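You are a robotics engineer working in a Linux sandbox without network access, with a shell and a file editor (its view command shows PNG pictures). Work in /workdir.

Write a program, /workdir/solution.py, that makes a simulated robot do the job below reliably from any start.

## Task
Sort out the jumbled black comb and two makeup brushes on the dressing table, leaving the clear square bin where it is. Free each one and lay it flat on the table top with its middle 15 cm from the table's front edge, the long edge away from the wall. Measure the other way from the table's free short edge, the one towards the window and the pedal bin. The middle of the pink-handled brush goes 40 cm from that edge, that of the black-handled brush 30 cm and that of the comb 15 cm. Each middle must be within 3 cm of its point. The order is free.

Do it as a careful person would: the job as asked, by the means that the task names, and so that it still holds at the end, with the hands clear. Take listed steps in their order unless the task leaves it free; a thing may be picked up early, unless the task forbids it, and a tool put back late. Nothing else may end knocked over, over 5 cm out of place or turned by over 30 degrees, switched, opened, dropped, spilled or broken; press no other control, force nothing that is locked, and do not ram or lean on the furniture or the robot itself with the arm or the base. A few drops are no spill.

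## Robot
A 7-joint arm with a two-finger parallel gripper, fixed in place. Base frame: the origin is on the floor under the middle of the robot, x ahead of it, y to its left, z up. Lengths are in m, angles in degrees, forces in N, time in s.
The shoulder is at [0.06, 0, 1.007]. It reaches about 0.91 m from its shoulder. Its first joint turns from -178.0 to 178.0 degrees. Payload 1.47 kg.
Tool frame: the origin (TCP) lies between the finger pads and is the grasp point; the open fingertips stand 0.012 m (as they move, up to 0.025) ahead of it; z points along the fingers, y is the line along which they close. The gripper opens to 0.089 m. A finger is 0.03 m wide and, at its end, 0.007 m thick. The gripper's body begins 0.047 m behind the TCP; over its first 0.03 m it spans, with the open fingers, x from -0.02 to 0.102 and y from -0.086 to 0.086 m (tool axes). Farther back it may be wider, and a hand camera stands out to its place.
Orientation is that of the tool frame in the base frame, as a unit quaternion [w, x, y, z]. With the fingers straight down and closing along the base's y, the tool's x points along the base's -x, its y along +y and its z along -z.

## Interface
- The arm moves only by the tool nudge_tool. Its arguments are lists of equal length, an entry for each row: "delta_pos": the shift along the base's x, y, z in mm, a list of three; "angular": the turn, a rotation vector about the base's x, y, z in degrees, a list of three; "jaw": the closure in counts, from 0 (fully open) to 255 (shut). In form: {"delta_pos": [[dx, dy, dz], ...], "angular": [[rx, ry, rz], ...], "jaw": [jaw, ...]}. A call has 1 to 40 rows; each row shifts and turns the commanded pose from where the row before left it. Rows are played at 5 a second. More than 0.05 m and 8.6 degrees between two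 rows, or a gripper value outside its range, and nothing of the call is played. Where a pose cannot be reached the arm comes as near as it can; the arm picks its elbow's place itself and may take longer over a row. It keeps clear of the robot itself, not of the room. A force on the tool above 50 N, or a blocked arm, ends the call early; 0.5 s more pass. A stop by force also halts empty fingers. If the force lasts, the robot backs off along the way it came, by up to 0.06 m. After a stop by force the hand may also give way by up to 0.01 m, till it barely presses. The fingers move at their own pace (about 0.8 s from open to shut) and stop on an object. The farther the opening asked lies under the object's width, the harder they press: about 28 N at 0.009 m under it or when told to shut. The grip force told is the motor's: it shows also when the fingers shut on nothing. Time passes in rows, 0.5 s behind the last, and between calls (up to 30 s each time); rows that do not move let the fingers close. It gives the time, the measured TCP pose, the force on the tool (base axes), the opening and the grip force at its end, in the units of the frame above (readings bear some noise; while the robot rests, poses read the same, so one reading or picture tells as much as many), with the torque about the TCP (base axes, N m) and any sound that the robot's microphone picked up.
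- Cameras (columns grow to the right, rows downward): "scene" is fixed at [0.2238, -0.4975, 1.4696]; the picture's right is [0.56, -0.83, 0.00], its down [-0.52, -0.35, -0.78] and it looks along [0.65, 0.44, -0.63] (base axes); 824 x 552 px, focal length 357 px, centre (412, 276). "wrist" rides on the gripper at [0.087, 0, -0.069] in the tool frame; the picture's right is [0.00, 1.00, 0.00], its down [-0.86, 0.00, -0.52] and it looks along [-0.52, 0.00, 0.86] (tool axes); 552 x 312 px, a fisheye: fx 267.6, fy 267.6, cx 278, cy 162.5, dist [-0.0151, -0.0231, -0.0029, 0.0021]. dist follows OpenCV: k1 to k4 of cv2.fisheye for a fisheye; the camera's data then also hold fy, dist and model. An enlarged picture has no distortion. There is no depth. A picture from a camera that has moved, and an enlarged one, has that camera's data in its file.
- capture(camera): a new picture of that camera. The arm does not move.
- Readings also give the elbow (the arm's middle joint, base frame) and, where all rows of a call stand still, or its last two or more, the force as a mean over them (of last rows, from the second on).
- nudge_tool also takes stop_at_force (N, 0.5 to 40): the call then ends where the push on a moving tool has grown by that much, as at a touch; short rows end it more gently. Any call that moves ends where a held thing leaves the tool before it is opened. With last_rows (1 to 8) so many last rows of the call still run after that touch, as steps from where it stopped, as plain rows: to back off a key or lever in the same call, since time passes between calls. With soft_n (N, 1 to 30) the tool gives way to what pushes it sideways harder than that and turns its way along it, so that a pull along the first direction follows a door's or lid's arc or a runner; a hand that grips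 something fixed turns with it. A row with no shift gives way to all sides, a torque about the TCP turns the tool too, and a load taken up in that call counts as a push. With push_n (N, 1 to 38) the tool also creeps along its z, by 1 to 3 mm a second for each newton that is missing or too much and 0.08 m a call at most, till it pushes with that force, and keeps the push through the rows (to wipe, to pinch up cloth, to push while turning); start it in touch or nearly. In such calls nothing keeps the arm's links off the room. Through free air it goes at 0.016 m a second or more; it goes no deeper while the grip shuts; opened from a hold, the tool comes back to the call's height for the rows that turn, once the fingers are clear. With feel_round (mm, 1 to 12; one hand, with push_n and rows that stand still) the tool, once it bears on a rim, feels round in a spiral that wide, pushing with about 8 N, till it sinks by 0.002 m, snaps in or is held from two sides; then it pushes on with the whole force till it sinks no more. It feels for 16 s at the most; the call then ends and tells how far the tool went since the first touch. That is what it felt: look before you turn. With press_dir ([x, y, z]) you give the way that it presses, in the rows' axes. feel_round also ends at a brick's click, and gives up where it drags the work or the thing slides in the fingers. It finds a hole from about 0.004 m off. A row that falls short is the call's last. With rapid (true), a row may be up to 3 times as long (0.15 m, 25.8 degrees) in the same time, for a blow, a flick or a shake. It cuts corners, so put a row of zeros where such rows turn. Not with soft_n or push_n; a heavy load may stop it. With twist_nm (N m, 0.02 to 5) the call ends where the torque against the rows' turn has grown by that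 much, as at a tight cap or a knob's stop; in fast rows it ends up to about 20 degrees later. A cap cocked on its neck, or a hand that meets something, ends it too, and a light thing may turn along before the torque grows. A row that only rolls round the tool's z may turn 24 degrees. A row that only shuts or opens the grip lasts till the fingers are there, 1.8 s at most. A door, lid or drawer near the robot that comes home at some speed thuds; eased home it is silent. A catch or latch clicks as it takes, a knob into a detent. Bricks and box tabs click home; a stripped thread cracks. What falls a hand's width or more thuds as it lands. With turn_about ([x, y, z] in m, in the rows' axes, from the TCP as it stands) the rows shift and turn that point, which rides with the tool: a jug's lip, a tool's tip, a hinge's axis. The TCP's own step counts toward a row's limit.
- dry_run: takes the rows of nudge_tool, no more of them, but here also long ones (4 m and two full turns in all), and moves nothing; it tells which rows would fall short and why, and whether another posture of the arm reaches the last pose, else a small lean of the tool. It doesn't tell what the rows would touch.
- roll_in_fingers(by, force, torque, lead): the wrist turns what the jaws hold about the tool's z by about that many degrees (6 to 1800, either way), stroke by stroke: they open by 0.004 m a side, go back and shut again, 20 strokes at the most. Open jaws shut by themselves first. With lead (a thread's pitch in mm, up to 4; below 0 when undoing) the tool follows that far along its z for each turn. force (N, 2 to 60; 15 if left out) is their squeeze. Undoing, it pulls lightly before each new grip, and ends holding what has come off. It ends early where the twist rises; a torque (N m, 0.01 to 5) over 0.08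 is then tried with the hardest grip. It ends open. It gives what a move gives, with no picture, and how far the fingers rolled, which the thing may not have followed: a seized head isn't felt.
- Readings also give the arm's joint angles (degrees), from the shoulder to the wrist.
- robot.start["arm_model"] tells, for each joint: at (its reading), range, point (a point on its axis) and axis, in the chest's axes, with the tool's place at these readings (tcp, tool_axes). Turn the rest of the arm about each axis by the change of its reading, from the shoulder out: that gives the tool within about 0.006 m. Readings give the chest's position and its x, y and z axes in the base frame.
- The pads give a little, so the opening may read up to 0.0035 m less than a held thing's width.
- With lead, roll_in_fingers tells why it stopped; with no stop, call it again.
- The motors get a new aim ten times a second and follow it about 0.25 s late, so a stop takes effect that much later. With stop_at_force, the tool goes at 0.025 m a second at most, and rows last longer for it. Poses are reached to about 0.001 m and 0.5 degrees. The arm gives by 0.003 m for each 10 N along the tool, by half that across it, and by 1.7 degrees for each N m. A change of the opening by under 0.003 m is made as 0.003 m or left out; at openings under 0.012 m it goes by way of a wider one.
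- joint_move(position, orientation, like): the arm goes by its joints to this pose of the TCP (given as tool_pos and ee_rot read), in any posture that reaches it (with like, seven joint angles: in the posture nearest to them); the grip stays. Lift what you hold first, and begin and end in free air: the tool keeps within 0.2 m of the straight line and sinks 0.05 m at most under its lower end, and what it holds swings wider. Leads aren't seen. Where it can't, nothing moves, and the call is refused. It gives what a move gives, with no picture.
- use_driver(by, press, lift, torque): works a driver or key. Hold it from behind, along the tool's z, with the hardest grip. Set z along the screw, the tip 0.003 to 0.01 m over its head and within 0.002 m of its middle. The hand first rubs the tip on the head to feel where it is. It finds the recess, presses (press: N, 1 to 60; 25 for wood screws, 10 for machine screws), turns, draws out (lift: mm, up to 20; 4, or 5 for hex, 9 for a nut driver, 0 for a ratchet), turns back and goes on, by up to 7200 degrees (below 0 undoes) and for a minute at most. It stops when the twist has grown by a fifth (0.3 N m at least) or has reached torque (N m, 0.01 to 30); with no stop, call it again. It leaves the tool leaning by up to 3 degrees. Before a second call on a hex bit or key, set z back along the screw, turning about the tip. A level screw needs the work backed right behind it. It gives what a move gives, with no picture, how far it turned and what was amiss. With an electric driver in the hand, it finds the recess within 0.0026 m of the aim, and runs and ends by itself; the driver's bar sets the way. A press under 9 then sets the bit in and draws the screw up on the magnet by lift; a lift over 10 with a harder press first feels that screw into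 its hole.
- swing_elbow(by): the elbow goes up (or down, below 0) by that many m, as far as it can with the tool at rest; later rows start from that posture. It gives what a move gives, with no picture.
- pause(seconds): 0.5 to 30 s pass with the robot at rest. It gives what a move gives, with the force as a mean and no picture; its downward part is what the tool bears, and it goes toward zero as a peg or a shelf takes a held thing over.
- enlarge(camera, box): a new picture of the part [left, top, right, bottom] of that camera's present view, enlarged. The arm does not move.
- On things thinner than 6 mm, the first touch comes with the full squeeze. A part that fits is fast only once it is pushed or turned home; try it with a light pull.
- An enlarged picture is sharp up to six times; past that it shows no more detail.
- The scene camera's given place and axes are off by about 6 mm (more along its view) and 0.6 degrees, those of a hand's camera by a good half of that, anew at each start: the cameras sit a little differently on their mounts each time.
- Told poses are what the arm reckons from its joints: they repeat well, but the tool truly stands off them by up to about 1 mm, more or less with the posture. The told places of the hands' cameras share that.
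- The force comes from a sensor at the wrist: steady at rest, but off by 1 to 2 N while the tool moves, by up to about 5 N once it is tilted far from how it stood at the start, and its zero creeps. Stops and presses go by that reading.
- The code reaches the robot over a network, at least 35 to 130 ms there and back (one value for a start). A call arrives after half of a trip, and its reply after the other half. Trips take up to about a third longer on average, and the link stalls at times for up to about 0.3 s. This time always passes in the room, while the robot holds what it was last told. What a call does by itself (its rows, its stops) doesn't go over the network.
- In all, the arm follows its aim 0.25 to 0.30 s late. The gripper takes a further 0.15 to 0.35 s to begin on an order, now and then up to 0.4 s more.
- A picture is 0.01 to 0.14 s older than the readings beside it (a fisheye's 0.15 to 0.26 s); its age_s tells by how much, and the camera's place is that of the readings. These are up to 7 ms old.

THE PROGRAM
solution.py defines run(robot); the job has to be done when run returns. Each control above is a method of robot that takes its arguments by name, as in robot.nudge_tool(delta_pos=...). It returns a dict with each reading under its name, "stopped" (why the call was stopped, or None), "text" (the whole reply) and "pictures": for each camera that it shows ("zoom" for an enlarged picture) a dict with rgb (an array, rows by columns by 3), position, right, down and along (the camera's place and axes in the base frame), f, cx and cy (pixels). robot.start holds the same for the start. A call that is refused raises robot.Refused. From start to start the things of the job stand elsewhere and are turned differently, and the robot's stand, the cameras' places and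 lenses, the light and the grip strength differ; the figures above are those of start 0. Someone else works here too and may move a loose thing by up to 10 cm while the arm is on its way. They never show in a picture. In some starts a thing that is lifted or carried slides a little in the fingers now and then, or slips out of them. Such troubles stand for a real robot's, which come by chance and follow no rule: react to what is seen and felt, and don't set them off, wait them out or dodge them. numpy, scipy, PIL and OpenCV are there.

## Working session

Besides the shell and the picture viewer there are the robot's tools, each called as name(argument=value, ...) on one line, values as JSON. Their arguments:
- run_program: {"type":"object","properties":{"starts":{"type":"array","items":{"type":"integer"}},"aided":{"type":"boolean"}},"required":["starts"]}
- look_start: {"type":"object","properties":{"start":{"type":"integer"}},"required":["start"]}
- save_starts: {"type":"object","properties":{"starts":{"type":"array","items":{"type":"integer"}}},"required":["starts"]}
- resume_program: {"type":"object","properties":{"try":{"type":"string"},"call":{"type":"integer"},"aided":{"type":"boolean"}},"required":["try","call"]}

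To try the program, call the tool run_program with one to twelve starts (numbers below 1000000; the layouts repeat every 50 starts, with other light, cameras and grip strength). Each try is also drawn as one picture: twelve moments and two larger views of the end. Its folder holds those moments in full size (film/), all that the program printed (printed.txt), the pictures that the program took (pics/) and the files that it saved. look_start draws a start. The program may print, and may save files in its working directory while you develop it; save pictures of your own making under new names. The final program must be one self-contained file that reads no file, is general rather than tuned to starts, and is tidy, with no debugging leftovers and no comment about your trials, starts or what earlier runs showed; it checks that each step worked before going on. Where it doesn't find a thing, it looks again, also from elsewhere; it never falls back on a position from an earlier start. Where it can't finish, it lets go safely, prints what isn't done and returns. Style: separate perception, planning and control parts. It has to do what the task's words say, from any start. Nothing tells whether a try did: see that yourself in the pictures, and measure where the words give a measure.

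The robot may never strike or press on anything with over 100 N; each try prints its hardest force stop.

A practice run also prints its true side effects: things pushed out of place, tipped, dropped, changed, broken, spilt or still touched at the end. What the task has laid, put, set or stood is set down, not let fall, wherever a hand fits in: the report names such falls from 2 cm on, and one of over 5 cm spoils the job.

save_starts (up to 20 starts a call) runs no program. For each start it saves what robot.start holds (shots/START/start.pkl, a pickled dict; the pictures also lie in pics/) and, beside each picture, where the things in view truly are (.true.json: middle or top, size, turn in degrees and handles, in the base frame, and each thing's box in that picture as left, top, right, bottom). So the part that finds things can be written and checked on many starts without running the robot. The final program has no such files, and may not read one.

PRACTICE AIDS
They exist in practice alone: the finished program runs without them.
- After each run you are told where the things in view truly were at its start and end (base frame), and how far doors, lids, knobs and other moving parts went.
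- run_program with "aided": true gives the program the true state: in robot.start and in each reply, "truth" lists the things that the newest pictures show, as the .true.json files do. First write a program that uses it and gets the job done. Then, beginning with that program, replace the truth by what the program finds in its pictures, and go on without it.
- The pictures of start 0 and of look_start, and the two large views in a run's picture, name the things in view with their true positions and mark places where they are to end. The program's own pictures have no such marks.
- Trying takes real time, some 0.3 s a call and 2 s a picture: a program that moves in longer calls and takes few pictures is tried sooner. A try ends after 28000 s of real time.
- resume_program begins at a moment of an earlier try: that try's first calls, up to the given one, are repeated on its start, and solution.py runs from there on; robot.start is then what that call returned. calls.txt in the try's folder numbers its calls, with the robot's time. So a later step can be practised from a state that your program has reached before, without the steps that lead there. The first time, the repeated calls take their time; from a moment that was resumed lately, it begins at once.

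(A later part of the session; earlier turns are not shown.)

View /workdir/dev/sc0.png

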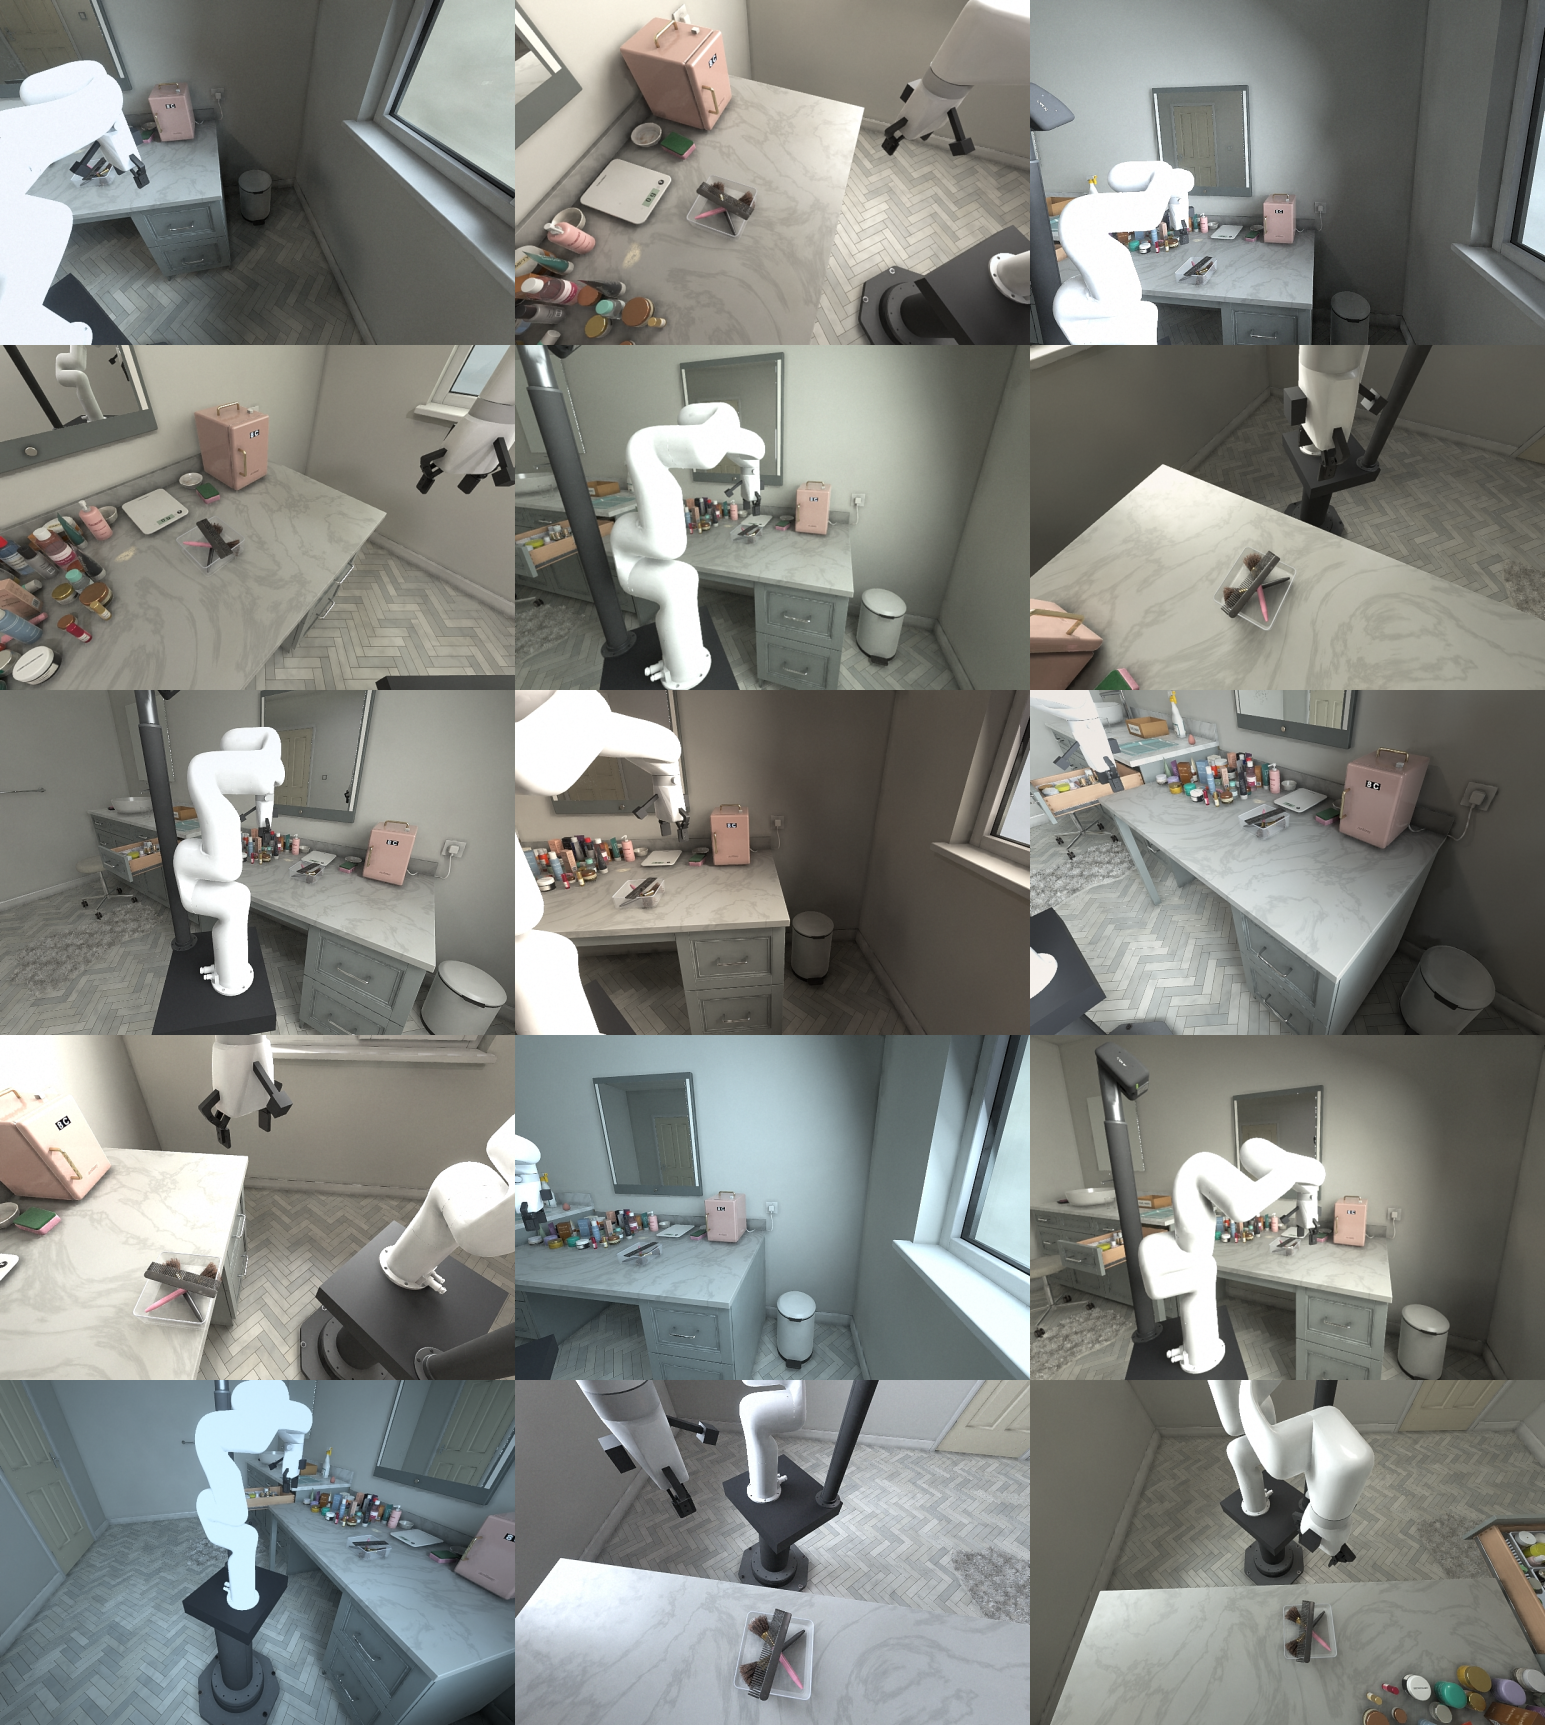

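View /workdir/dev/wr.png

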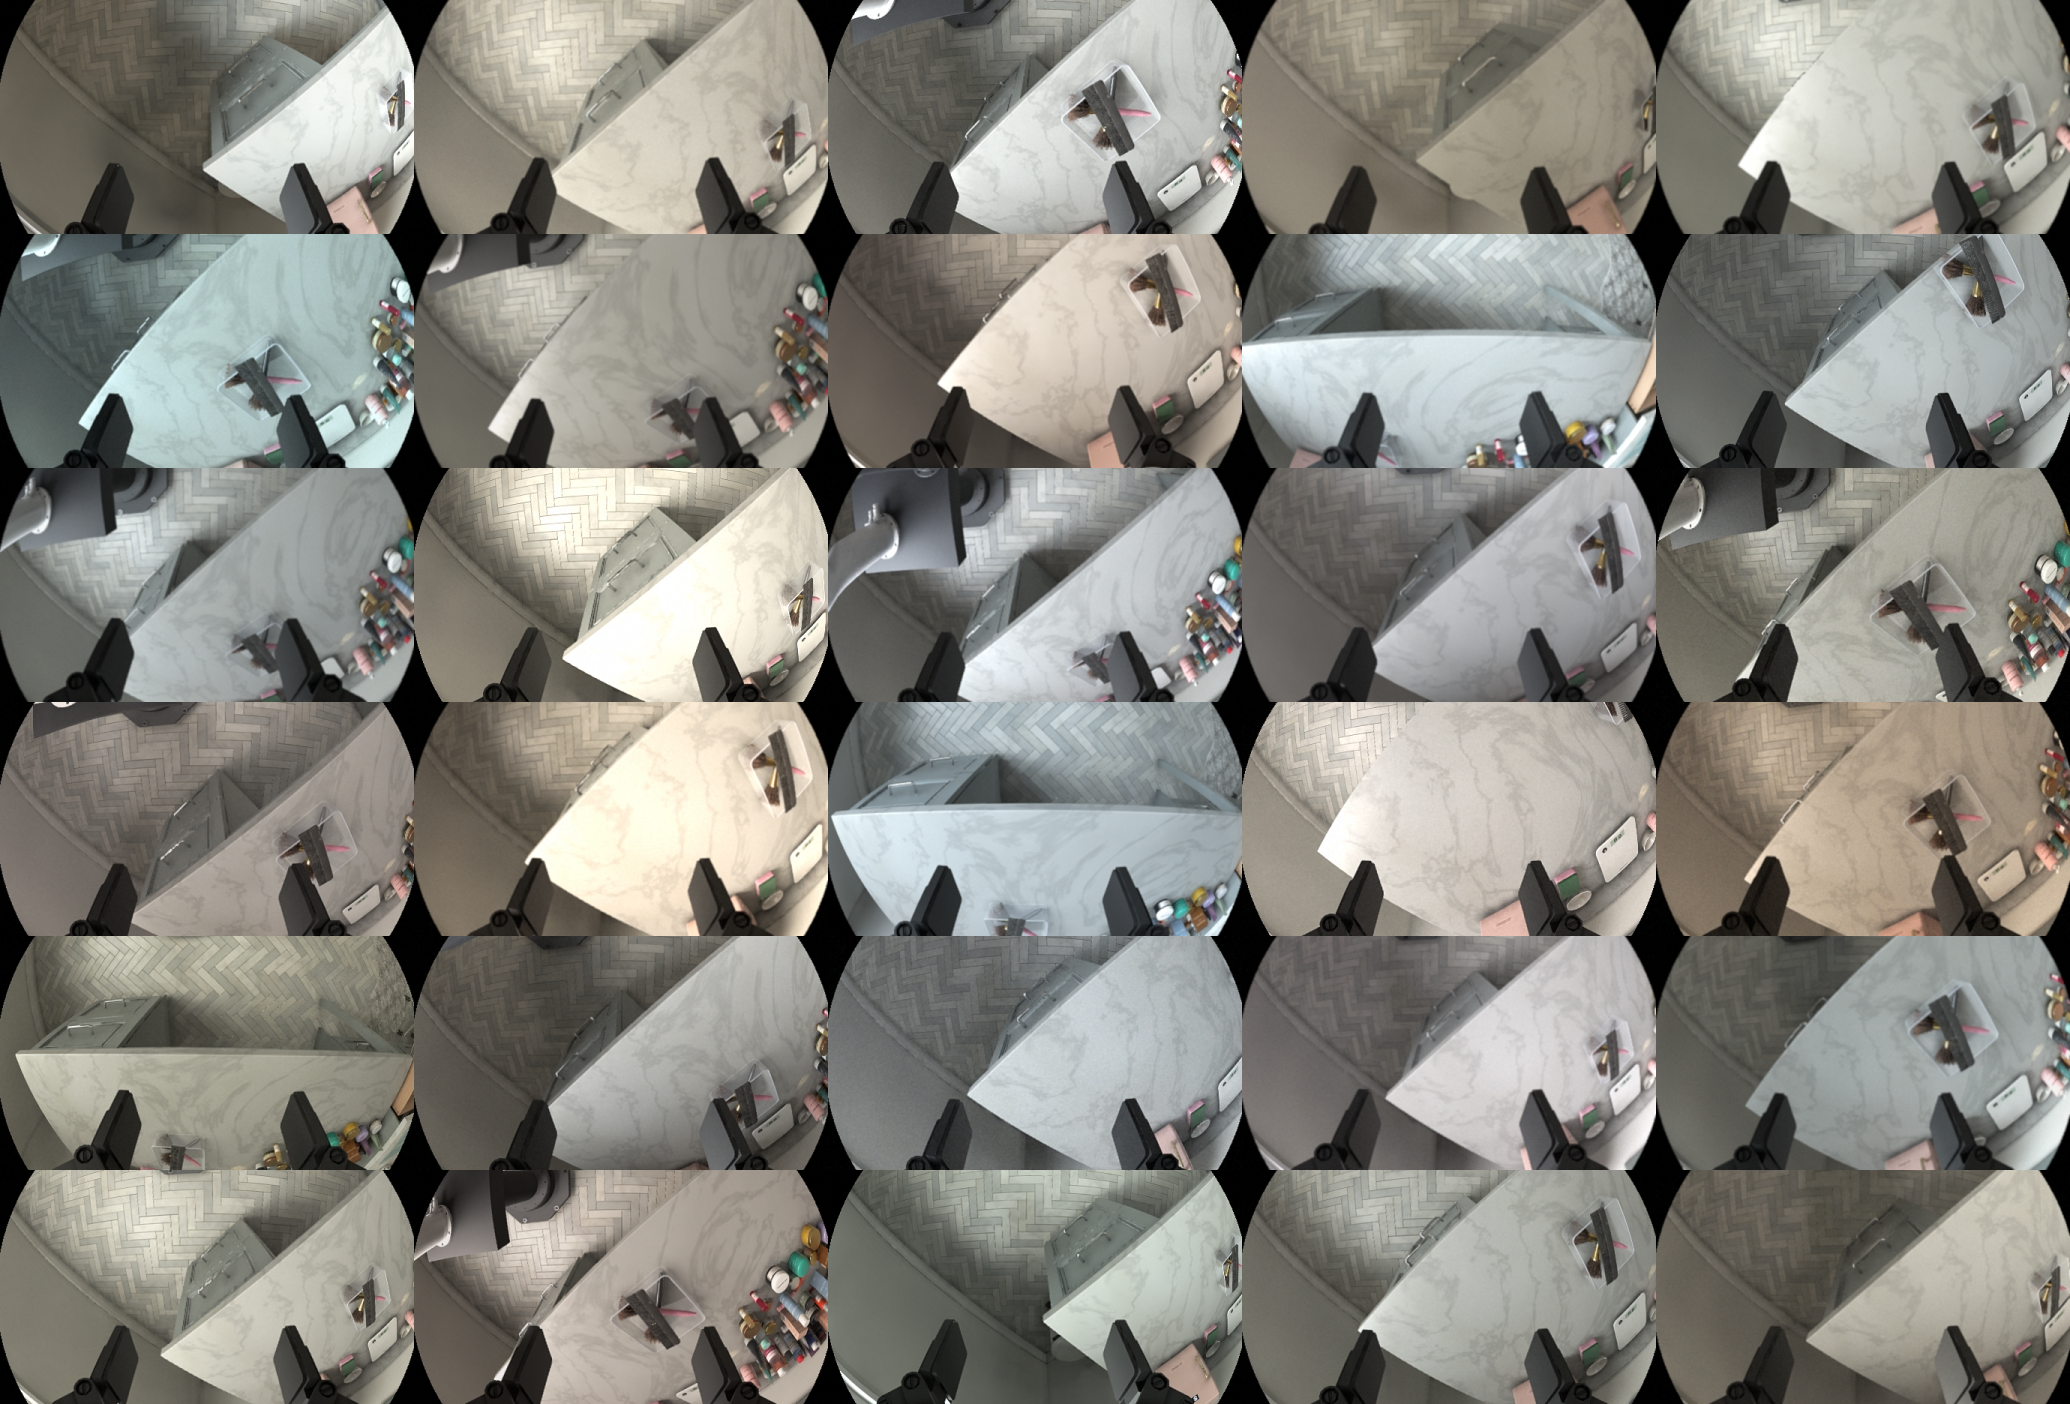

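```bash
cd /workdir; cat > dev/tab.py <<'E'
import json,numpy as np
for s in range(30):
    th=json.load(open(f'shots/{s}/pics/000_scene.true.json'))['things']
    t=[x for x in th if x['name']=='dressing table'][0]; b=[x for x in th if x['name']=='makeup brush'][1]
    a=np.radians(t['yaw']);u=np.array([np.cos(a),np.sin(a)]);v=np.array([-u[1],u[0]])
    c=np.array(t['top'][:2])+.69*u-.36*v
    d=np.array(b['centre'][:2])-c
    print(s,c.round(3),round(-d@u,3),round(d@v,3),'reach',round(np.hypot(b['centre'][0]-.06,b['centre'][1]),3),end=' | ')
E
python3 dev/tab.py
cat > solution.py <<'E'
import numpy as np, pickle, time
from scipy.spatial.transform import Rotation as Rot
def R_of(q): return Rot.from_quat([q[1],q[2],q[3],q[0]]).as_matrix()
def tool_R(az,tilt):
    a=np.radians(az);t=np.radians(tilt)
    r=np.array([np.cos(a),np.sin(a),0]);up=np.array([0,0,1.])
    z=r*np.sin(t)-up*np.cos(t);x=r*np.cos(t)+up*np.sin(t)
    return np.c_[x,np.cross(z,x),z]
def run(robot):
    st={'r':robot.start,'jaw':0}
    def move(p,R,**k):
        r=st['r'];d=np.array(p)-r['tool_pos'];w=Rot.from_matrix(R@R_of(r['ee_rot']).T).as_rotvec(degrees=True)
        n=int(max(np.linalg.norm(d)/.04,np.linalg.norm(w)/8))+1
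        st['r']=robot.nudge_tool(delta_pos=[(d*1000/n).tolist()]*n,angular=[(w/n).tolist()]*n,jaw=[st['jaw']]*n,**k)
        print('to',np.round(p,4),st['r']['text'],list(st['r'].get('pictures',{})),'\n')
    tr=robot.start['truth'];print(tr)
    if isinstance(tr,dict): tr=tr.get('things',tr)
    b=np.array([x for x in tr if x['name']=='makeup brush'][1]['centre'])
    az=np.degrees(np.arctan2(b[1],b[0]-.06))
    p=np.array(robot.start['tool_pos'])
    print(robot.dry_run(delta_pos=[[0,0,0]],angular=[[0,0,-100]],jaw=[0]))
    print(robot.dry_run(delta_pos=[[0,0,0],[600,600,0]],angular=[[0,0,100],[0,0,0]],jaw=[0,0]))
    move(p,tool_R(110,0))
    C=np.array([.087,0,-.069]);A=np.array([-.52,0,.855])
    for a,t,d in [(az,31,.35),(az,31,.22),(az,60,.22),(az+70,0,.22),(az-70,0,.22)]:
        R=tool_R(a,t)
        move(b-R@A*d-R@C,R)
        r=robot.capture(camera='wrist')
        r=robot.enlarge(camera='wrist',box=[138,22,418,302])
        print(r['text'],{k:(v if k!='rgb' else v.shape) for k,v in r['pictures']['zoom'].items()})
    R=tool_R(az,31)
    move(b-R@A*.25-R@C+[.15,-.15,0],R)
    for j in [0,60,120,160,200,230,255]:
        r=robot.nudge_tool(delta_pos=[[0,0,0]],angular=[[0,0,0]],jaw=[j]);print(j,r['width'],r['grasp_force'],r['clock'])
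        robot.capture(camera='wrist')
    r=robot.enlarge(camera='wrist',box=[0,0,552,312])
    print(r['text'],{k:(v if k!='rgb' else v.shape) for k,v in r['pictures']['zoom'].items()})
    robot.capture(camera='scene')
E
```

```text
0 [0.699 0.064] 0.549 0.216 reach 0.727 | 1 [0.735 0.029] 0.55 0.302 reach 0.805 | 2 [0.664 0.029] 0.549 0.109 reach 0.574 | 3 [0.664 0.029] 0.55 0.306 reach 0.767 | 4 [0.664 0.029] 0.549 0.33 reach 0.79 | 5 [ 0.664 -0.042] 0.55 0.224 reach 0.628 | 6 [ 0.664 -0.042] 0.55 0.323 reach 0.726 | 7 [ 0.699 -0.006] 0.549 0.173 reach 0.627 | 8 [ 0.54 -0.5 ] 0.55 0.328 reach 0.81 | 9 [0.699 0.064] 0.549 0.047 reach 0.562 | 10 [0.664 0.029] 0.549 0.236 reach 0.698 | 11 [ 0.77  -0.006] 0.549 0.283 reach 0.782 | 12 [0.664 0.029] 0.549 0.239 reach 0.701 | 13 [ 0.699 -0.077] 0.626 0.14 reach 0.55 | 14 [ 0.699 -0.077] 0.695 0.14 reach 0.569 | 15 [0.735 0.029] 0.55 0.105 reach 0.61 | 16 [0.664 0.029] 0.55 0.189 reach 0.652 | 17 [ 0.54 -0.5 ] 0.55 0.309 reach 0.791 | 18 [ 0.629 -0.007] 0.75 0.14 reach 0.637 | 19 [ 0.735 -0.042] 0.55 0.214 reach 0.663 | 20 [ 0.54 -0.5 ] 0.55 0.325 reach 0.807 | 21 [0.735 0.029] 0.55 0.294 reach 0.797 | 22 [ 0.664 -0.042] 0.739 0.14 reach 0.607 | 23 [0.664 0.029] 0.55 0.305 reach 0.766 | 24 [ 0.699 -0.006] 0.549 0.19 reach 0.644 | 25 [0.735 0.029] 0.55 0.243 reach 0.746 | 26 [ 0.7   -0.007] 0.705 0.14 reach 0.637 | 27 [ 0.699 -0.006] 0.549 0.255 reach 0.708 | 28 [ 0.699 -0.006] 0.549 0.197 reach 0.651 | 29 [ 0.699 -0.006] 0.549 0.32 reach 0.773 | 
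```

run_program(starts=[13], aided=true)

```text
start 13: the program ran to its end; ended at 27 s after 35 calls; force stops 0; side effects: makeup brush doesn't lie flat; picture: runs/004_start13/film.png
truly, at the start (base frame, m): comb middle [0.363, 0.457, 0.816], turned 35.0 degrees; dressing table top [0.466, 0.665, 0.76], turned -45.0 degrees; makeup brush middle [0.351, 0.462, 0.792], turned -89.0 degrees; makeup brush middle [0.356, 0.464, 0.779], turned 0.0 degrees; square bin middle [0.356, 0.464, 0.787], turned -45.0 degrees
truly, at the end (base frame, m): comb middle [0.363, 0.457, 0.816], turned 35.0 degrees; dressing table top [0.466, 0.665, 0.76], turned -45.0 degrees; makeup brush middle [0.351, 0.462, 0.792], turned -89.0 degrees; makeup brush middle [0.356, 0.464, 0.779], turned 0.0 degrees; square bin middle [0.356, 0.464, 0.787], turned -45.0 degrees; beauty fridge door middle [0.904, 0.411, 0.902], turned to 0.0 degrees (shut 0.0, open 115.0)
truly, parts that move: kitchen scale tare button slides from 0 (shut) to 2 (open) mm: -0 at the start, -0 to -0 on the way, -0 at the end; beauty fridge door turns from 0 (shut) to 115 (open) degrees: 0 at the start, 0 to 0 on the way, 0 at the end
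,  0.4057, -0.8758]), 'f': 416.8, 'cx': 275.8, 'cy': 277.1, 'age_s': 0.198, 'rgb': (552, 552, 3)}
to [0.3393 0.4857 0.8981] clock: 11.6
tool_pos: [0.3404, 0.4861, 0.8988]
ee_rot: [-0.002, 0.444, 0.896, 0.0]
force: [0.1, 0.4, 0.1]
ft_torque: [-0.06, 0.0, 0.01]
width: 0.0888
grasp_force: 0.0
joint angles: [6.2, 43.0, 69.8, 98.4, -42.6, 70.0, -40.5]
elbow: [0.267, 0.0721, 1.2092]
joints allow a turn about the tool's z of: [240.0, -140.0]
chest position: [0.0, -0.0, 1.0071]
chest axes: [[1.0, 0.0001, 0.0], [-0.0001, 1.0, 0.0], [0.0, 0.0, 1.0]] [] 

1.56 times; it has an f, cx and cy of its own {'position': array([0.2884, 0.5562, 0.9686]), 'right': array([ 0.7949,  0.6067, -0.0016]), 'down': array([ 0.521 , -0.6813,  0.5142]), 'along': array([ 0.3109, -0.4096, -0.8577]), 'f': 416.8, 'cx': 275.8, 'cy': 277.1, 'age_s': 0.217, 'rgb': (552, 552, 3)}
to [0.3827 0.4581 0.8981] clock: 15.8
tool_pos: [0.3836, 0.4576, 0.8991]
ee_rot: [0.002, 0.994, -0.109, -0.002]
force: [-0.4, -0.1, 0.7]
ft_torque: [0.01, -0.07, 0.0]
width: 0.0888
grasp_force: 0.0
joint angles: [17.2, 27.7, 44.4, 100.2, -21.7, 61.4, 81.5]
elbow: [0.2112, 0.085, 1.2491]
joints allow a turn about the tool's z of: [100.0, -280.0]
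chest position: [0.0, -0.0, 1.0071]
chest axes: [[1.0, 0.0, 0.0], [0.0, 1.0, 0.0], [0.0, 0.0, 1.0]] [] 

1.56 times; it has an f, cx and cy of its own {'position': array([0.4686, 0.4383, 0.9686]), 'right': array([-0.2162, -0.9764,  0.0048]), 'down': array([-0.8339,  0.1872,  0.5193]), 'along': array([-0.508 ,  0.1083, -0.8546]), 'f': 416.8, 'cx': 275.8, 'cy': 277.1, 'age_s': 0.219, 'rgb': (552, 552, 3)}
to [0.4857 0.2822 0.9252] clock: 18.5
tool_pos: [0.4853, 0.2826, 0.925]
ee_rot: [-0.13, 0.845, 0.463, 0.236]
force: [0.1, -0.1, 0.5]
ft_torque: [-0.01, 0.01, 0.0]
width: 0.0888
grasp_force: 0.1
joint angles: [-18.3, -3.9, 50.5, 136.8, 44.4, 22.5, -62.6]
elbow: [0.0849, 0.034, 1.3021]
joints allow a turn about the tool's z of: [250.0, -110.0]
chest position: [0.0, -0.0, 1.0071]
chest axes: [[1.0, 0.0, 0.0], [0.0, 1.0, 0.0], [0.0, 0.0, 1.0]] [] 

0 0.0888 0.1 19.2
60 0.068 0.2 20.7
120 0.0467 0.0 22.1
160 0.0328 0.2 23.3
200 0.0189 0.1 24.5
230 0.008 0.0 25.7
255 0.0 22.1 26.9
0.48 times; it has an f, cx and cy of its own {'position': array([0.5067, 0.3148, 1.0295]), 'right': array([ 0.8431, -0.5377,  0.0029]), 'down': array([-5.377e-01, -8.431e-01,  4.000e-04]), 'along': array([ 0.0022, -0.0019, -1.    ]), 'f': 128.7, 'cx': 275.8, 'cy': 275.8, 'age_s': 0.207, 'rgb': (552, 552, 3)}
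```

```bash
cd /workdir; ls runs/004_start13 runs/004_start13/pics; head -c 4500 runs/004_start13/printed.txt; cat > dev/sheet.py <<'E'
import sys,cv2,numpy as np
def sheet(files,out,cols,w=None):
    ims=[cv2.imread(f) if isinstance(f,str) else f for f in files]
    if w: ims=[cv2.resize(i,(w,int(i.shape[0]*w/i.shape[1])),interpolation=cv2.INTER_AREA) for i in ims]
    H=max(i.shape[0] for i in ims);W=max(i.shape[1] for i in ims)
    rows=(len(ims)+cols-1)//cols
    o=np.zeros((rows*H,cols*W,3),np.uint8)
    for k,i in enumerate(ims): o[k//cols*H:k//cols*H+i.shape[0],k%cols*W:k%cols*W+i.shape[1]]=i
    cv2.imwrite(out,o)
if __name__=='__main__': sheet(sys.argv[4:],sys.argv[1],int(sys.argv[2]),int(sys.argv[3]))
E
python3 dev/sheet.py dev/a.png 3 0 runs/004_start13/pics/*zoom.png
```

```text
runs/004_start13:
calls.txt
film
film.png
pics
printed.txt
solution.py

runs/004_start13/pics:
000_scene.json
000_scene.png
000_wrist.json
000_wrist.png
005_wrist.json
005_wrist.png
006_zoom.json
006_zoom.png
009_wrist.json
009_wrist.png
010_zoom.json
010_zoom.png
012_wrist.json
012_wrist.png
013_zoom.json
013_zoom.png
016_wrist.json
016_wrist.png
017_zoom.json
017_zoom.png
019_wrist.json
019_wrist.png
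020_zoom.json
020_zoom.png
024_wrist.json
024_wrist.png
026_wrist.json
026_wrist.png
028_wrist.json
028_wrist.png
030_wrist.json
030_wrist.png
033_wrist.json
033_wrist.png
035_wrist.json
035_wrist.png
037_wrist.json
037_wrist.png
038_zoom.json
038_zoom.png
039_scene.json
039_scene.png
[{'name': 'comb', 'centre': [0.363, 0.457, 0.816], 'size': [0.175, 0.04, 0.004], 'yaw': 35.0, 'tilt': 0, 'foot_top_z': [0.814, 0.818]}, {'name': 'dressing table', 'top': [0.466, 0.665, 0.76], 'size': [1.38, 0.72], 'yaw': -45.0}, {'name': 'makeup brush', 'centre': [0.351, 0.462, 0.792], 'size': [0.173, 0.031, 0.031], 'yaw': -89.0, 'tilt': 25, 'foot_top_z': [0.756, 0.829]}, {'name': 'makeup brush', 'centre': [0.356, 0.464, 0.779], 'size': [0.173, 0.031, 0.031], 'yaw': 0.0, 'tilt': 0, 'foot_top_z': [0.763, 0.795]}, {'name': 'square bin', 'centre': [0.356, 0.464, 0.787], 'size': [0.153, 0.153, 0.054], 'yaw': -45.0, 'tilt': 0, 'foot_top_z': [0.76, 0.814]}]
{'stopped': None, 'text': 'every row is in reach', 'every row is in reach': '', 'truth': [{'name': 'comb', 'centre': [0.363, 0.457, 0.816], 'size': [0.175, 0.04, 0.004], 'yaw': 35.0, 'tilt': 0, 'foot_top_z': [0.814, 0.818]}, {'name': 'dressing table', 'top': [0.466, 0.665, 0.76], 'size': [1.38, 0.72], 'yaw': -45.0}, {'name': 'makeup brush', 'centre': [0.351, 0.462, 0.792], 'size': [0.173, 0.031, 0.031], 'yaw': -89.0, 'tilt': 25, 'foot_top_z': [0.756, 0.829]}, {'name': 'makeup brush', 'centre': [0.356, 0.464, 0.779], 'size': [0.173, 0.031, 0.031], 'yaw': 0.0, 'tilt': 0, 'foot_top_z': [0.763, 0.795]}, {'name': 'square bin', 'centre': [0.356, 0.464, 0.787], 'size': [0.153, 0.153, 0.054], 'yaw': -45.0, 'tilt': 0, 'foot_top_z': [0.76, 0.814]}], 'pictures': {}}
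{'stopped': None, 'text': "would fall short: row 2 (row 2: the arm would meet the robot's body; short by 0.841 m and 0.0 degrees; no clear posture reaches the last pose from here)", 'would fall short': "row 2 (row 2: the arm would meet the robot's body; short by 0.841 m and 0.0 degrees; no clear posture reaches the last pose from here)", 'truth': [{'name': 'comb', 'centre': [0.363, 0.457, 0.816], 'size': [0.175, 0.04, 0.004], 'yaw': 35.0, 'tilt': 0, 'foot_top_z': [0.814, 0.818]}, {'name': 'dressing table', 'top': [0.466, 0.665, 0.76], 'size': [1.38, 0.72], 'yaw': -45.0}, {'name': 'makeup brush', 'centre': [0.351, 0.462, 0.792], 'size': [0.173, 0.031, 0.031], 'yaw': -89.0, 'tilt': 25, 'foot_top_z': [0.756, 0.829]}, {'name': 'makeup brush', 'centre': [0.356, 0.464, 0.779], 'size': [0.173, 0.031, 0.031], 'yaw': 0.0, 'tilt': 0, 'foot_top_z': [0.763, 0.795]}, {'name': 'square bin', 'centre': [0.356, 0.464, 0.787], 'size': [0.153, 0.153, 0.054], 'yaw': -45.0, 'tilt': 0, 'foot_top_z': [0.76, 0.814]}], 'pictures': {}}
to [0.3621 0.149  1.0166] clock: 2.5
tool_pos: [0.3619, 0.1486, 1.0168]
ee_rot: [-0.001, 0.576, 0.818, 0.001]
force: [-0.2, 0.3, 0.1]
ft_torque: [-0.04, -0.03, -0.01]
width: 0.0888
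grasp_force: 0.0
joint angles: [50.2, -29.7, -19.7, 134.7, -9.9, 73.8, -74.0]
elbow: [0.0082, -0.0898, 1.2859]
joints allow a turn about the tool's z of: [270.0, -170.0]
chest position: [0.0, -0.0, 1.0071]
chest axes: [[1.0, 0.0, 0.0], [0.0, 1.0, 0.0], [0.0, 0.0, 1.0]] [] 

to [0.336  0.4327 1.0253] clock: 4.6
tool_pos: [0.3367, 0.4333, 1.0254]
ee_rot: [-0.126, 0.845, 0.465, 0.232]
force: [-0.1, 0.0, 0.6]
ft_torque: [-0.02, 0.01, -0.01]
width: 0.0888
grasp_force: 0.1
joint angles: [51.2, -12.5, 6.1, 132.7, 2.4, 29.2, -1.9]
elbow: [0.048, -0.006, 1.304]
joints allow a turn about the tool's z of: [210.0, -220.0]
chest position: [0.0, -0.0, 1.0071]
chest axes: [[1.0, 0.0, 0.0], [0.0, 1.0, 0.0], [0.0, 0.0, 1.0]] [] 

1.56 times; it has an f, cx and cy of its own {'position': array([0.3579, 0.4668, 1.1294]), 'right': array([ 0.8454, -0.5341,  0.0043]), 'down': array([-0.5341, -0.8454,  0.0083]), 'along': array([-8.0e-04, -9.3e-03, -1.0e+00]), 'f': 416.8, 'cx': 275.8, 'cy': 277.1, 'age_s': 0.215, 'rgb': (552, 552, 3)}
to [0.3356 0.4321 0.8952] clock: 6.1
tool_pos: [0.3354, 0.432, 0.8958]
ee_rot: [-0.131, 0.843, 0.465, 0.234]
force: [-0.1, 0.0, 0.2]
ft_torque: [-0.01, -0.01, -0.01]
width: 0.0888
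grasp_force: 0.1
joint angles: [50.5, 0.7, 7.1, 143.4, 1.7, 4.8, -1.7]
elbow: [0.09, 0.0471, 1.2989]
joints allow a turn about the tool's z of: [170.0, -170.0]
chest position: [0.0, -0.0, 1.0071]
chest axes: [[1.0, 0.0, 0.0], [0.0, 1.0, 0.0], [0.0, 0.0, 1.0]] [] 

1.56 times; it has an f, cx and cy of its own {'position': array([0.3571, 0.464 , 0.9998]), 'right': array([ 0.8462, -0.5329, -0.0029]), 'down': array([-5.329e-01, -8.462e-01,  7.000e-04]), 'along': array([-0.0029,  0.001 , -1.    ]), 'f': 416.8, 'cx': 275.8, 'cy': 277.1, 'age_s': 0.211, 'rgb': (552, 552, 3)}
to [0.3079 0.3886 0.8623] clock: 7.6
tool_pos: [0.3073, 0.3875, 0.8612]
ee_rot: [-0
```

View /workdir/dev/a.png

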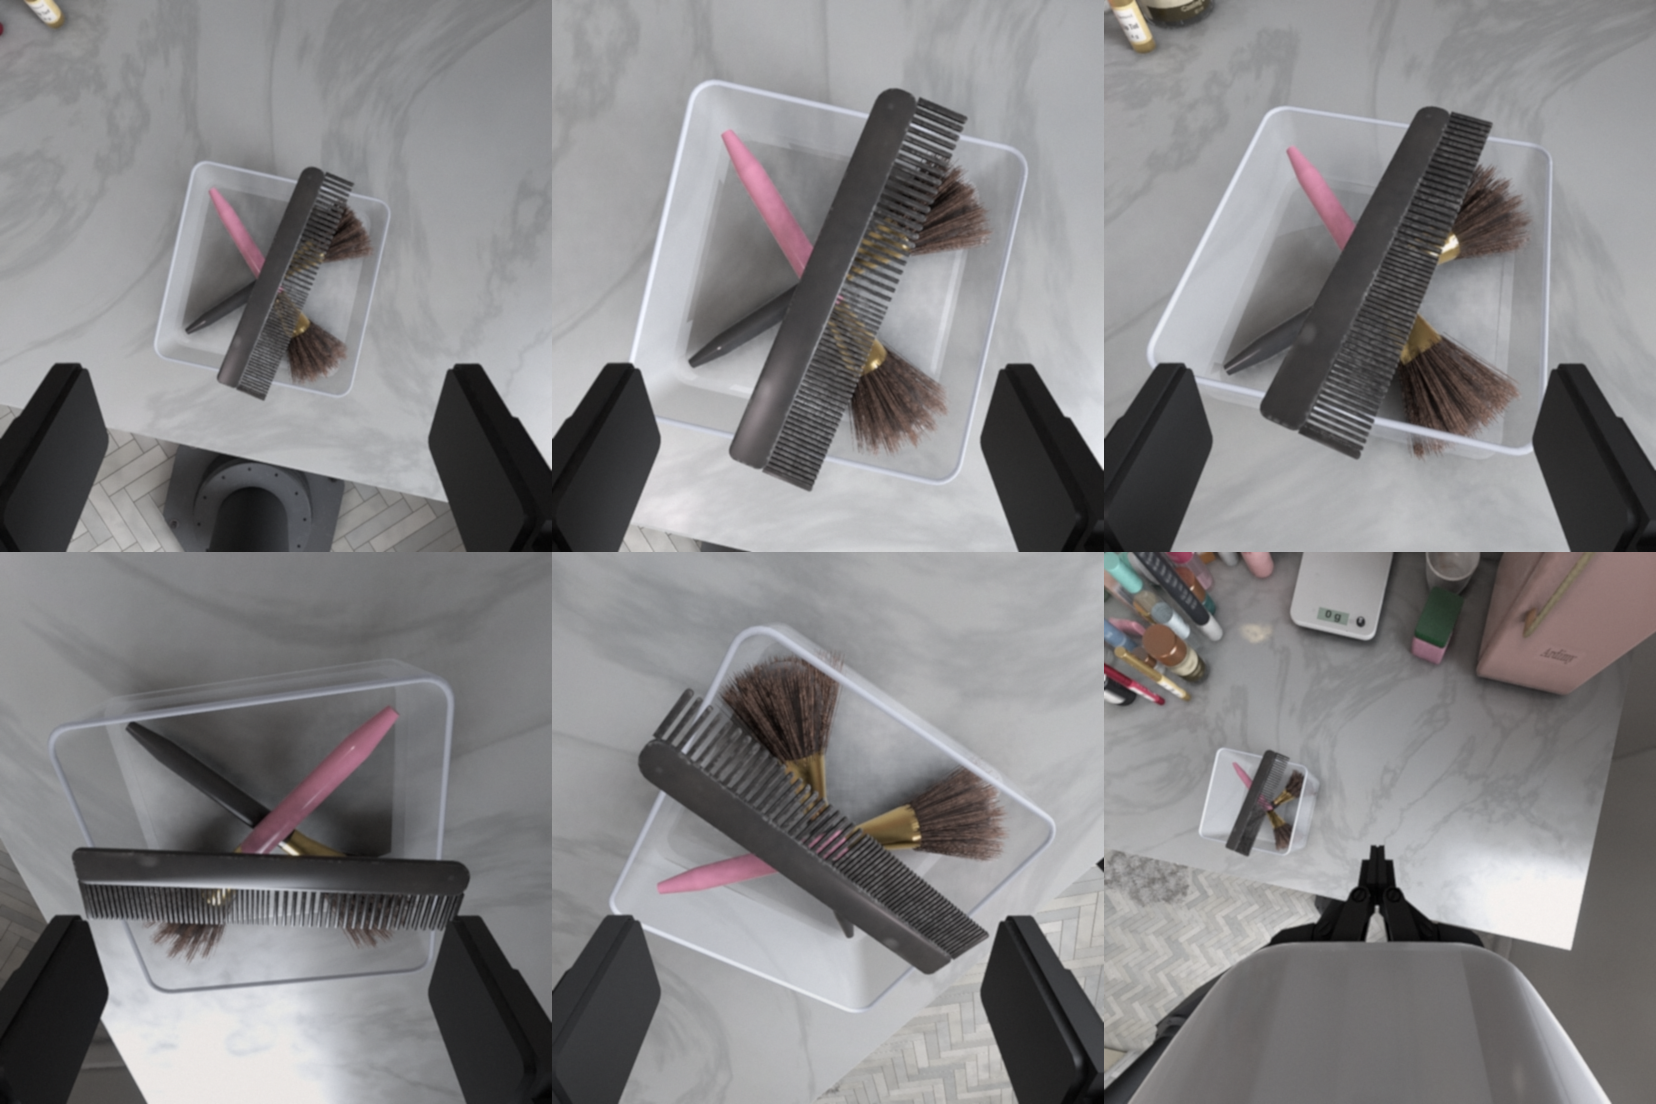

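```bash
cd /workdir; cat > solution.py <<'E'
import numpy as np, pickle, time
from scipy.spatial.transform import Rotation as Rot
def R_of(q): return Rot.from_quat([q[1],q[2],q[3],q[0]]).as_matrix()
def tool_R(az,tilt):
    a=np.radians(az);t=np.radians(tilt)
    r=np.array([np.cos(a),np.sin(a),0]);up=np.array([0,0,1.])
    z=r*np.sin(t)-up*np.cos(t);x=r*np.cos(t)+up*np.sin(t)
    return np.c_[x,np.cross(z,x),z]
def run(robot):
    st={'r':robot.start,'jaw':0}
    def move(p,R,**k):
        r=st['r'];d=np.array(p)-r['tool_pos'];w=Rot.from_matrix(R@R_of(r['ee_rot']).T).as_rotvec(degrees=True)
        n=int(max(np.linalg.norm(d)/.04,np.linalg.norm(w)/8))+1
        st['r']=robot.nudge_tool(delta_pos=[(d*1000/n).tolist()]*n,angular=[(w/n).tolist()]*n,jaw=[st['jaw']]*n,**k)
        st['r']=robot.pause(seconds=1.5)
    sc=robot.start['pictures']['scene'];out=[]
    p=np.array([.40,.12,1.1])
    for az,j in [(90,0),(90,160),(0,160)]:
        st['jaw']=j
        move(p,tool_R(az,0))
        d=p+[0,0,.08]-sc['position'];u=sc['cx']+sc['f']*d@sc['right']/(d@sc['along']);v=sc['cy']+sc['f']*d@sc['down']/(d@sc['along'])
        print(u,v)
        r=robot.enlarge(camera='scene',box=[int(u-150),max(0,int(v-150)),int(u+150),int(v+150)])
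        out.append((st['r'],r['pictures']['zoom']))
    print(r.keys())
    print(robot.capture(camera='wrist').keys())
    pickle.dump(out,open('hand.pkl','wb'))
E
```

```text
(no output)
```

run_program(starts=[13], aided=true)

```text
start 13: the program crashed; ended at 5 s after 3 calls; force stops 0; side effects: makeup brush doesn't lie flat; picture: runs/005_start13/film.png
truly, at the start (base frame, m): comb middle [0.363, 0.457, 0.816], turned 35.0 degrees; dressing table top [0.466, 0.665, 0.76], turned -45.0 degrees; makeup brush middle [0.351, 0.462, 0.792], turned -89.0 degrees; makeup brush middle [0.356, 0.464, 0.779], turned 0.0 degrees; square bin middle [0.356, 0.464, 0.787], turned -45.0 degrees
truly, at the end (base frame, m): comb middle [0.363, 0.457, 0.816], turned 35.0 degrees; makeup brush middle [0.351, 0.462, 0.792], turned -89.0 degrees; makeup brush middle [0.356, 0.464, 0.779], turned 0.0 degrees
120.1708981836162 28.449130056970517
Traceback (most recent call last):
  File "solution.py", line 23, in run
    r=robot.enlarge(camera='scene',box=[int(u-150),max(0,int(v-150)),int(u+150),int(v+150)])
Refused: -29 is not a number from 0 to 824
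```

```bash
cd /workdir; sed -i 's/p=np.array(\[.40,.12,1.1\])/p=np.array([.33,.14,.92])/; s/\[(90,0),(90,160),(0,160)\]/[(79,0),(79,160),(-11,160)]/; s/box=\[int(u-150),max(0,int(v-150)),int(u+150),int(v+150)\]/box=[max(0,int(u-90)),max(0,int(v-90)),int(u+90),int(v+90)]/' solution.py
```

```text
(no output)
```

run_program(starts=[13], aided=true)

```text
start 13: the program ran to its end; ended at 14 s after 10 calls; force stops 0; side effects: makeup brush doesn't lie flat; picture: runs/006_start13/film.png
truly, at the start (base frame, m): comb middle [0.363, 0.457, 0.816], turned 35.0 degrees; dressing table top [0.466, 0.665, 0.76], turned -45.0 degrees; makeup brush middle [0.351, 0.462, 0.792], turned -89.0 degrees; makeup brush middle [0.356, 0.464, 0.779], turned 0.0 degrees; square bin middle [0.356, 0.464, 0.787], turned -45.0 degrees
truly, at the end (base frame, m): comb middle [0.363, 0.457, 0.816], turned 35.0 degrees; makeup brush middle [0.351, 0.462, 0.792], turned -89.0 degrees; makeup brush middle [0.356, 0.464, 0.779], turned 0.0 degrees; square bin middle [0.356, 0.464, 0.787], turned -45.0 degrees
286.803602675541 179.64226619981662
286.803602675541 179.64226619981662
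286.803602675541 179.64226619981662
dict_keys(['stopped', 'text', '3.07 times; it has an f, cx and cy of its own', 'truth', 'pictures'])
dict_keys(['stopped', 'text', 'taken', 'truth', 'pictures'])
```

```bash
cd /workdir; cat > dev/hand.py <<'E'
import pickle,numpy as np,cv2
from scipy.spatial.transform import Rotation as Rot
D=pickle.load(open('runs/006_start13/hand.pkl','rb'));o=[]
for k,(r,z) in enumerate(D):
    q=r['ee_rot'];R=Rot.from_quat(q[1:]+q[:1]).as_matrix()
    a,b=np.meshgrid(np.arange(-.12,.12,.0005),np.arange(-.28,.04,.0005))
    P=np.stack([a*(k==2),a*(k<2),b],-1)@R.T+r['tool_pos']-z['position']
    u=z['cx']+z['f']*(P@z['right'])/(P@z['along']);v=z['cy']+z['f']*(P@z['down'])/(P@z['along'])
    im=cv2.remap(z['rgb'][...,::-1].copy(),u.astype('f4'),v.astype('f4'),cv2.INTER_CUBIC)
    im=(255*(im/255.)**.6).astype('u1')
    for i in range(0,640,40): cv2.line(im,(0,i),(480,i),(0,200,0),1);cv2.putText(im,str(i//2-280),(0,i),0,.4,(0,0,255))
    for i in range(0,480,40): cv2.line(im,(i,0),(i,640),(0,200,0),1);cv2.putText(im,str(i//2-120),(i,635),0,.4,(0,0,255))
    o.append(im)
cv2.imwrite('dev/a.png',np.hstack(o))
E
python3 dev/hand.py; python3 dev/sheet.py dev/b.png 3 0 runs/004_start13/pics/0{24,26,28,30,33,37}_wrist.png
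```

```text
(no output)
```

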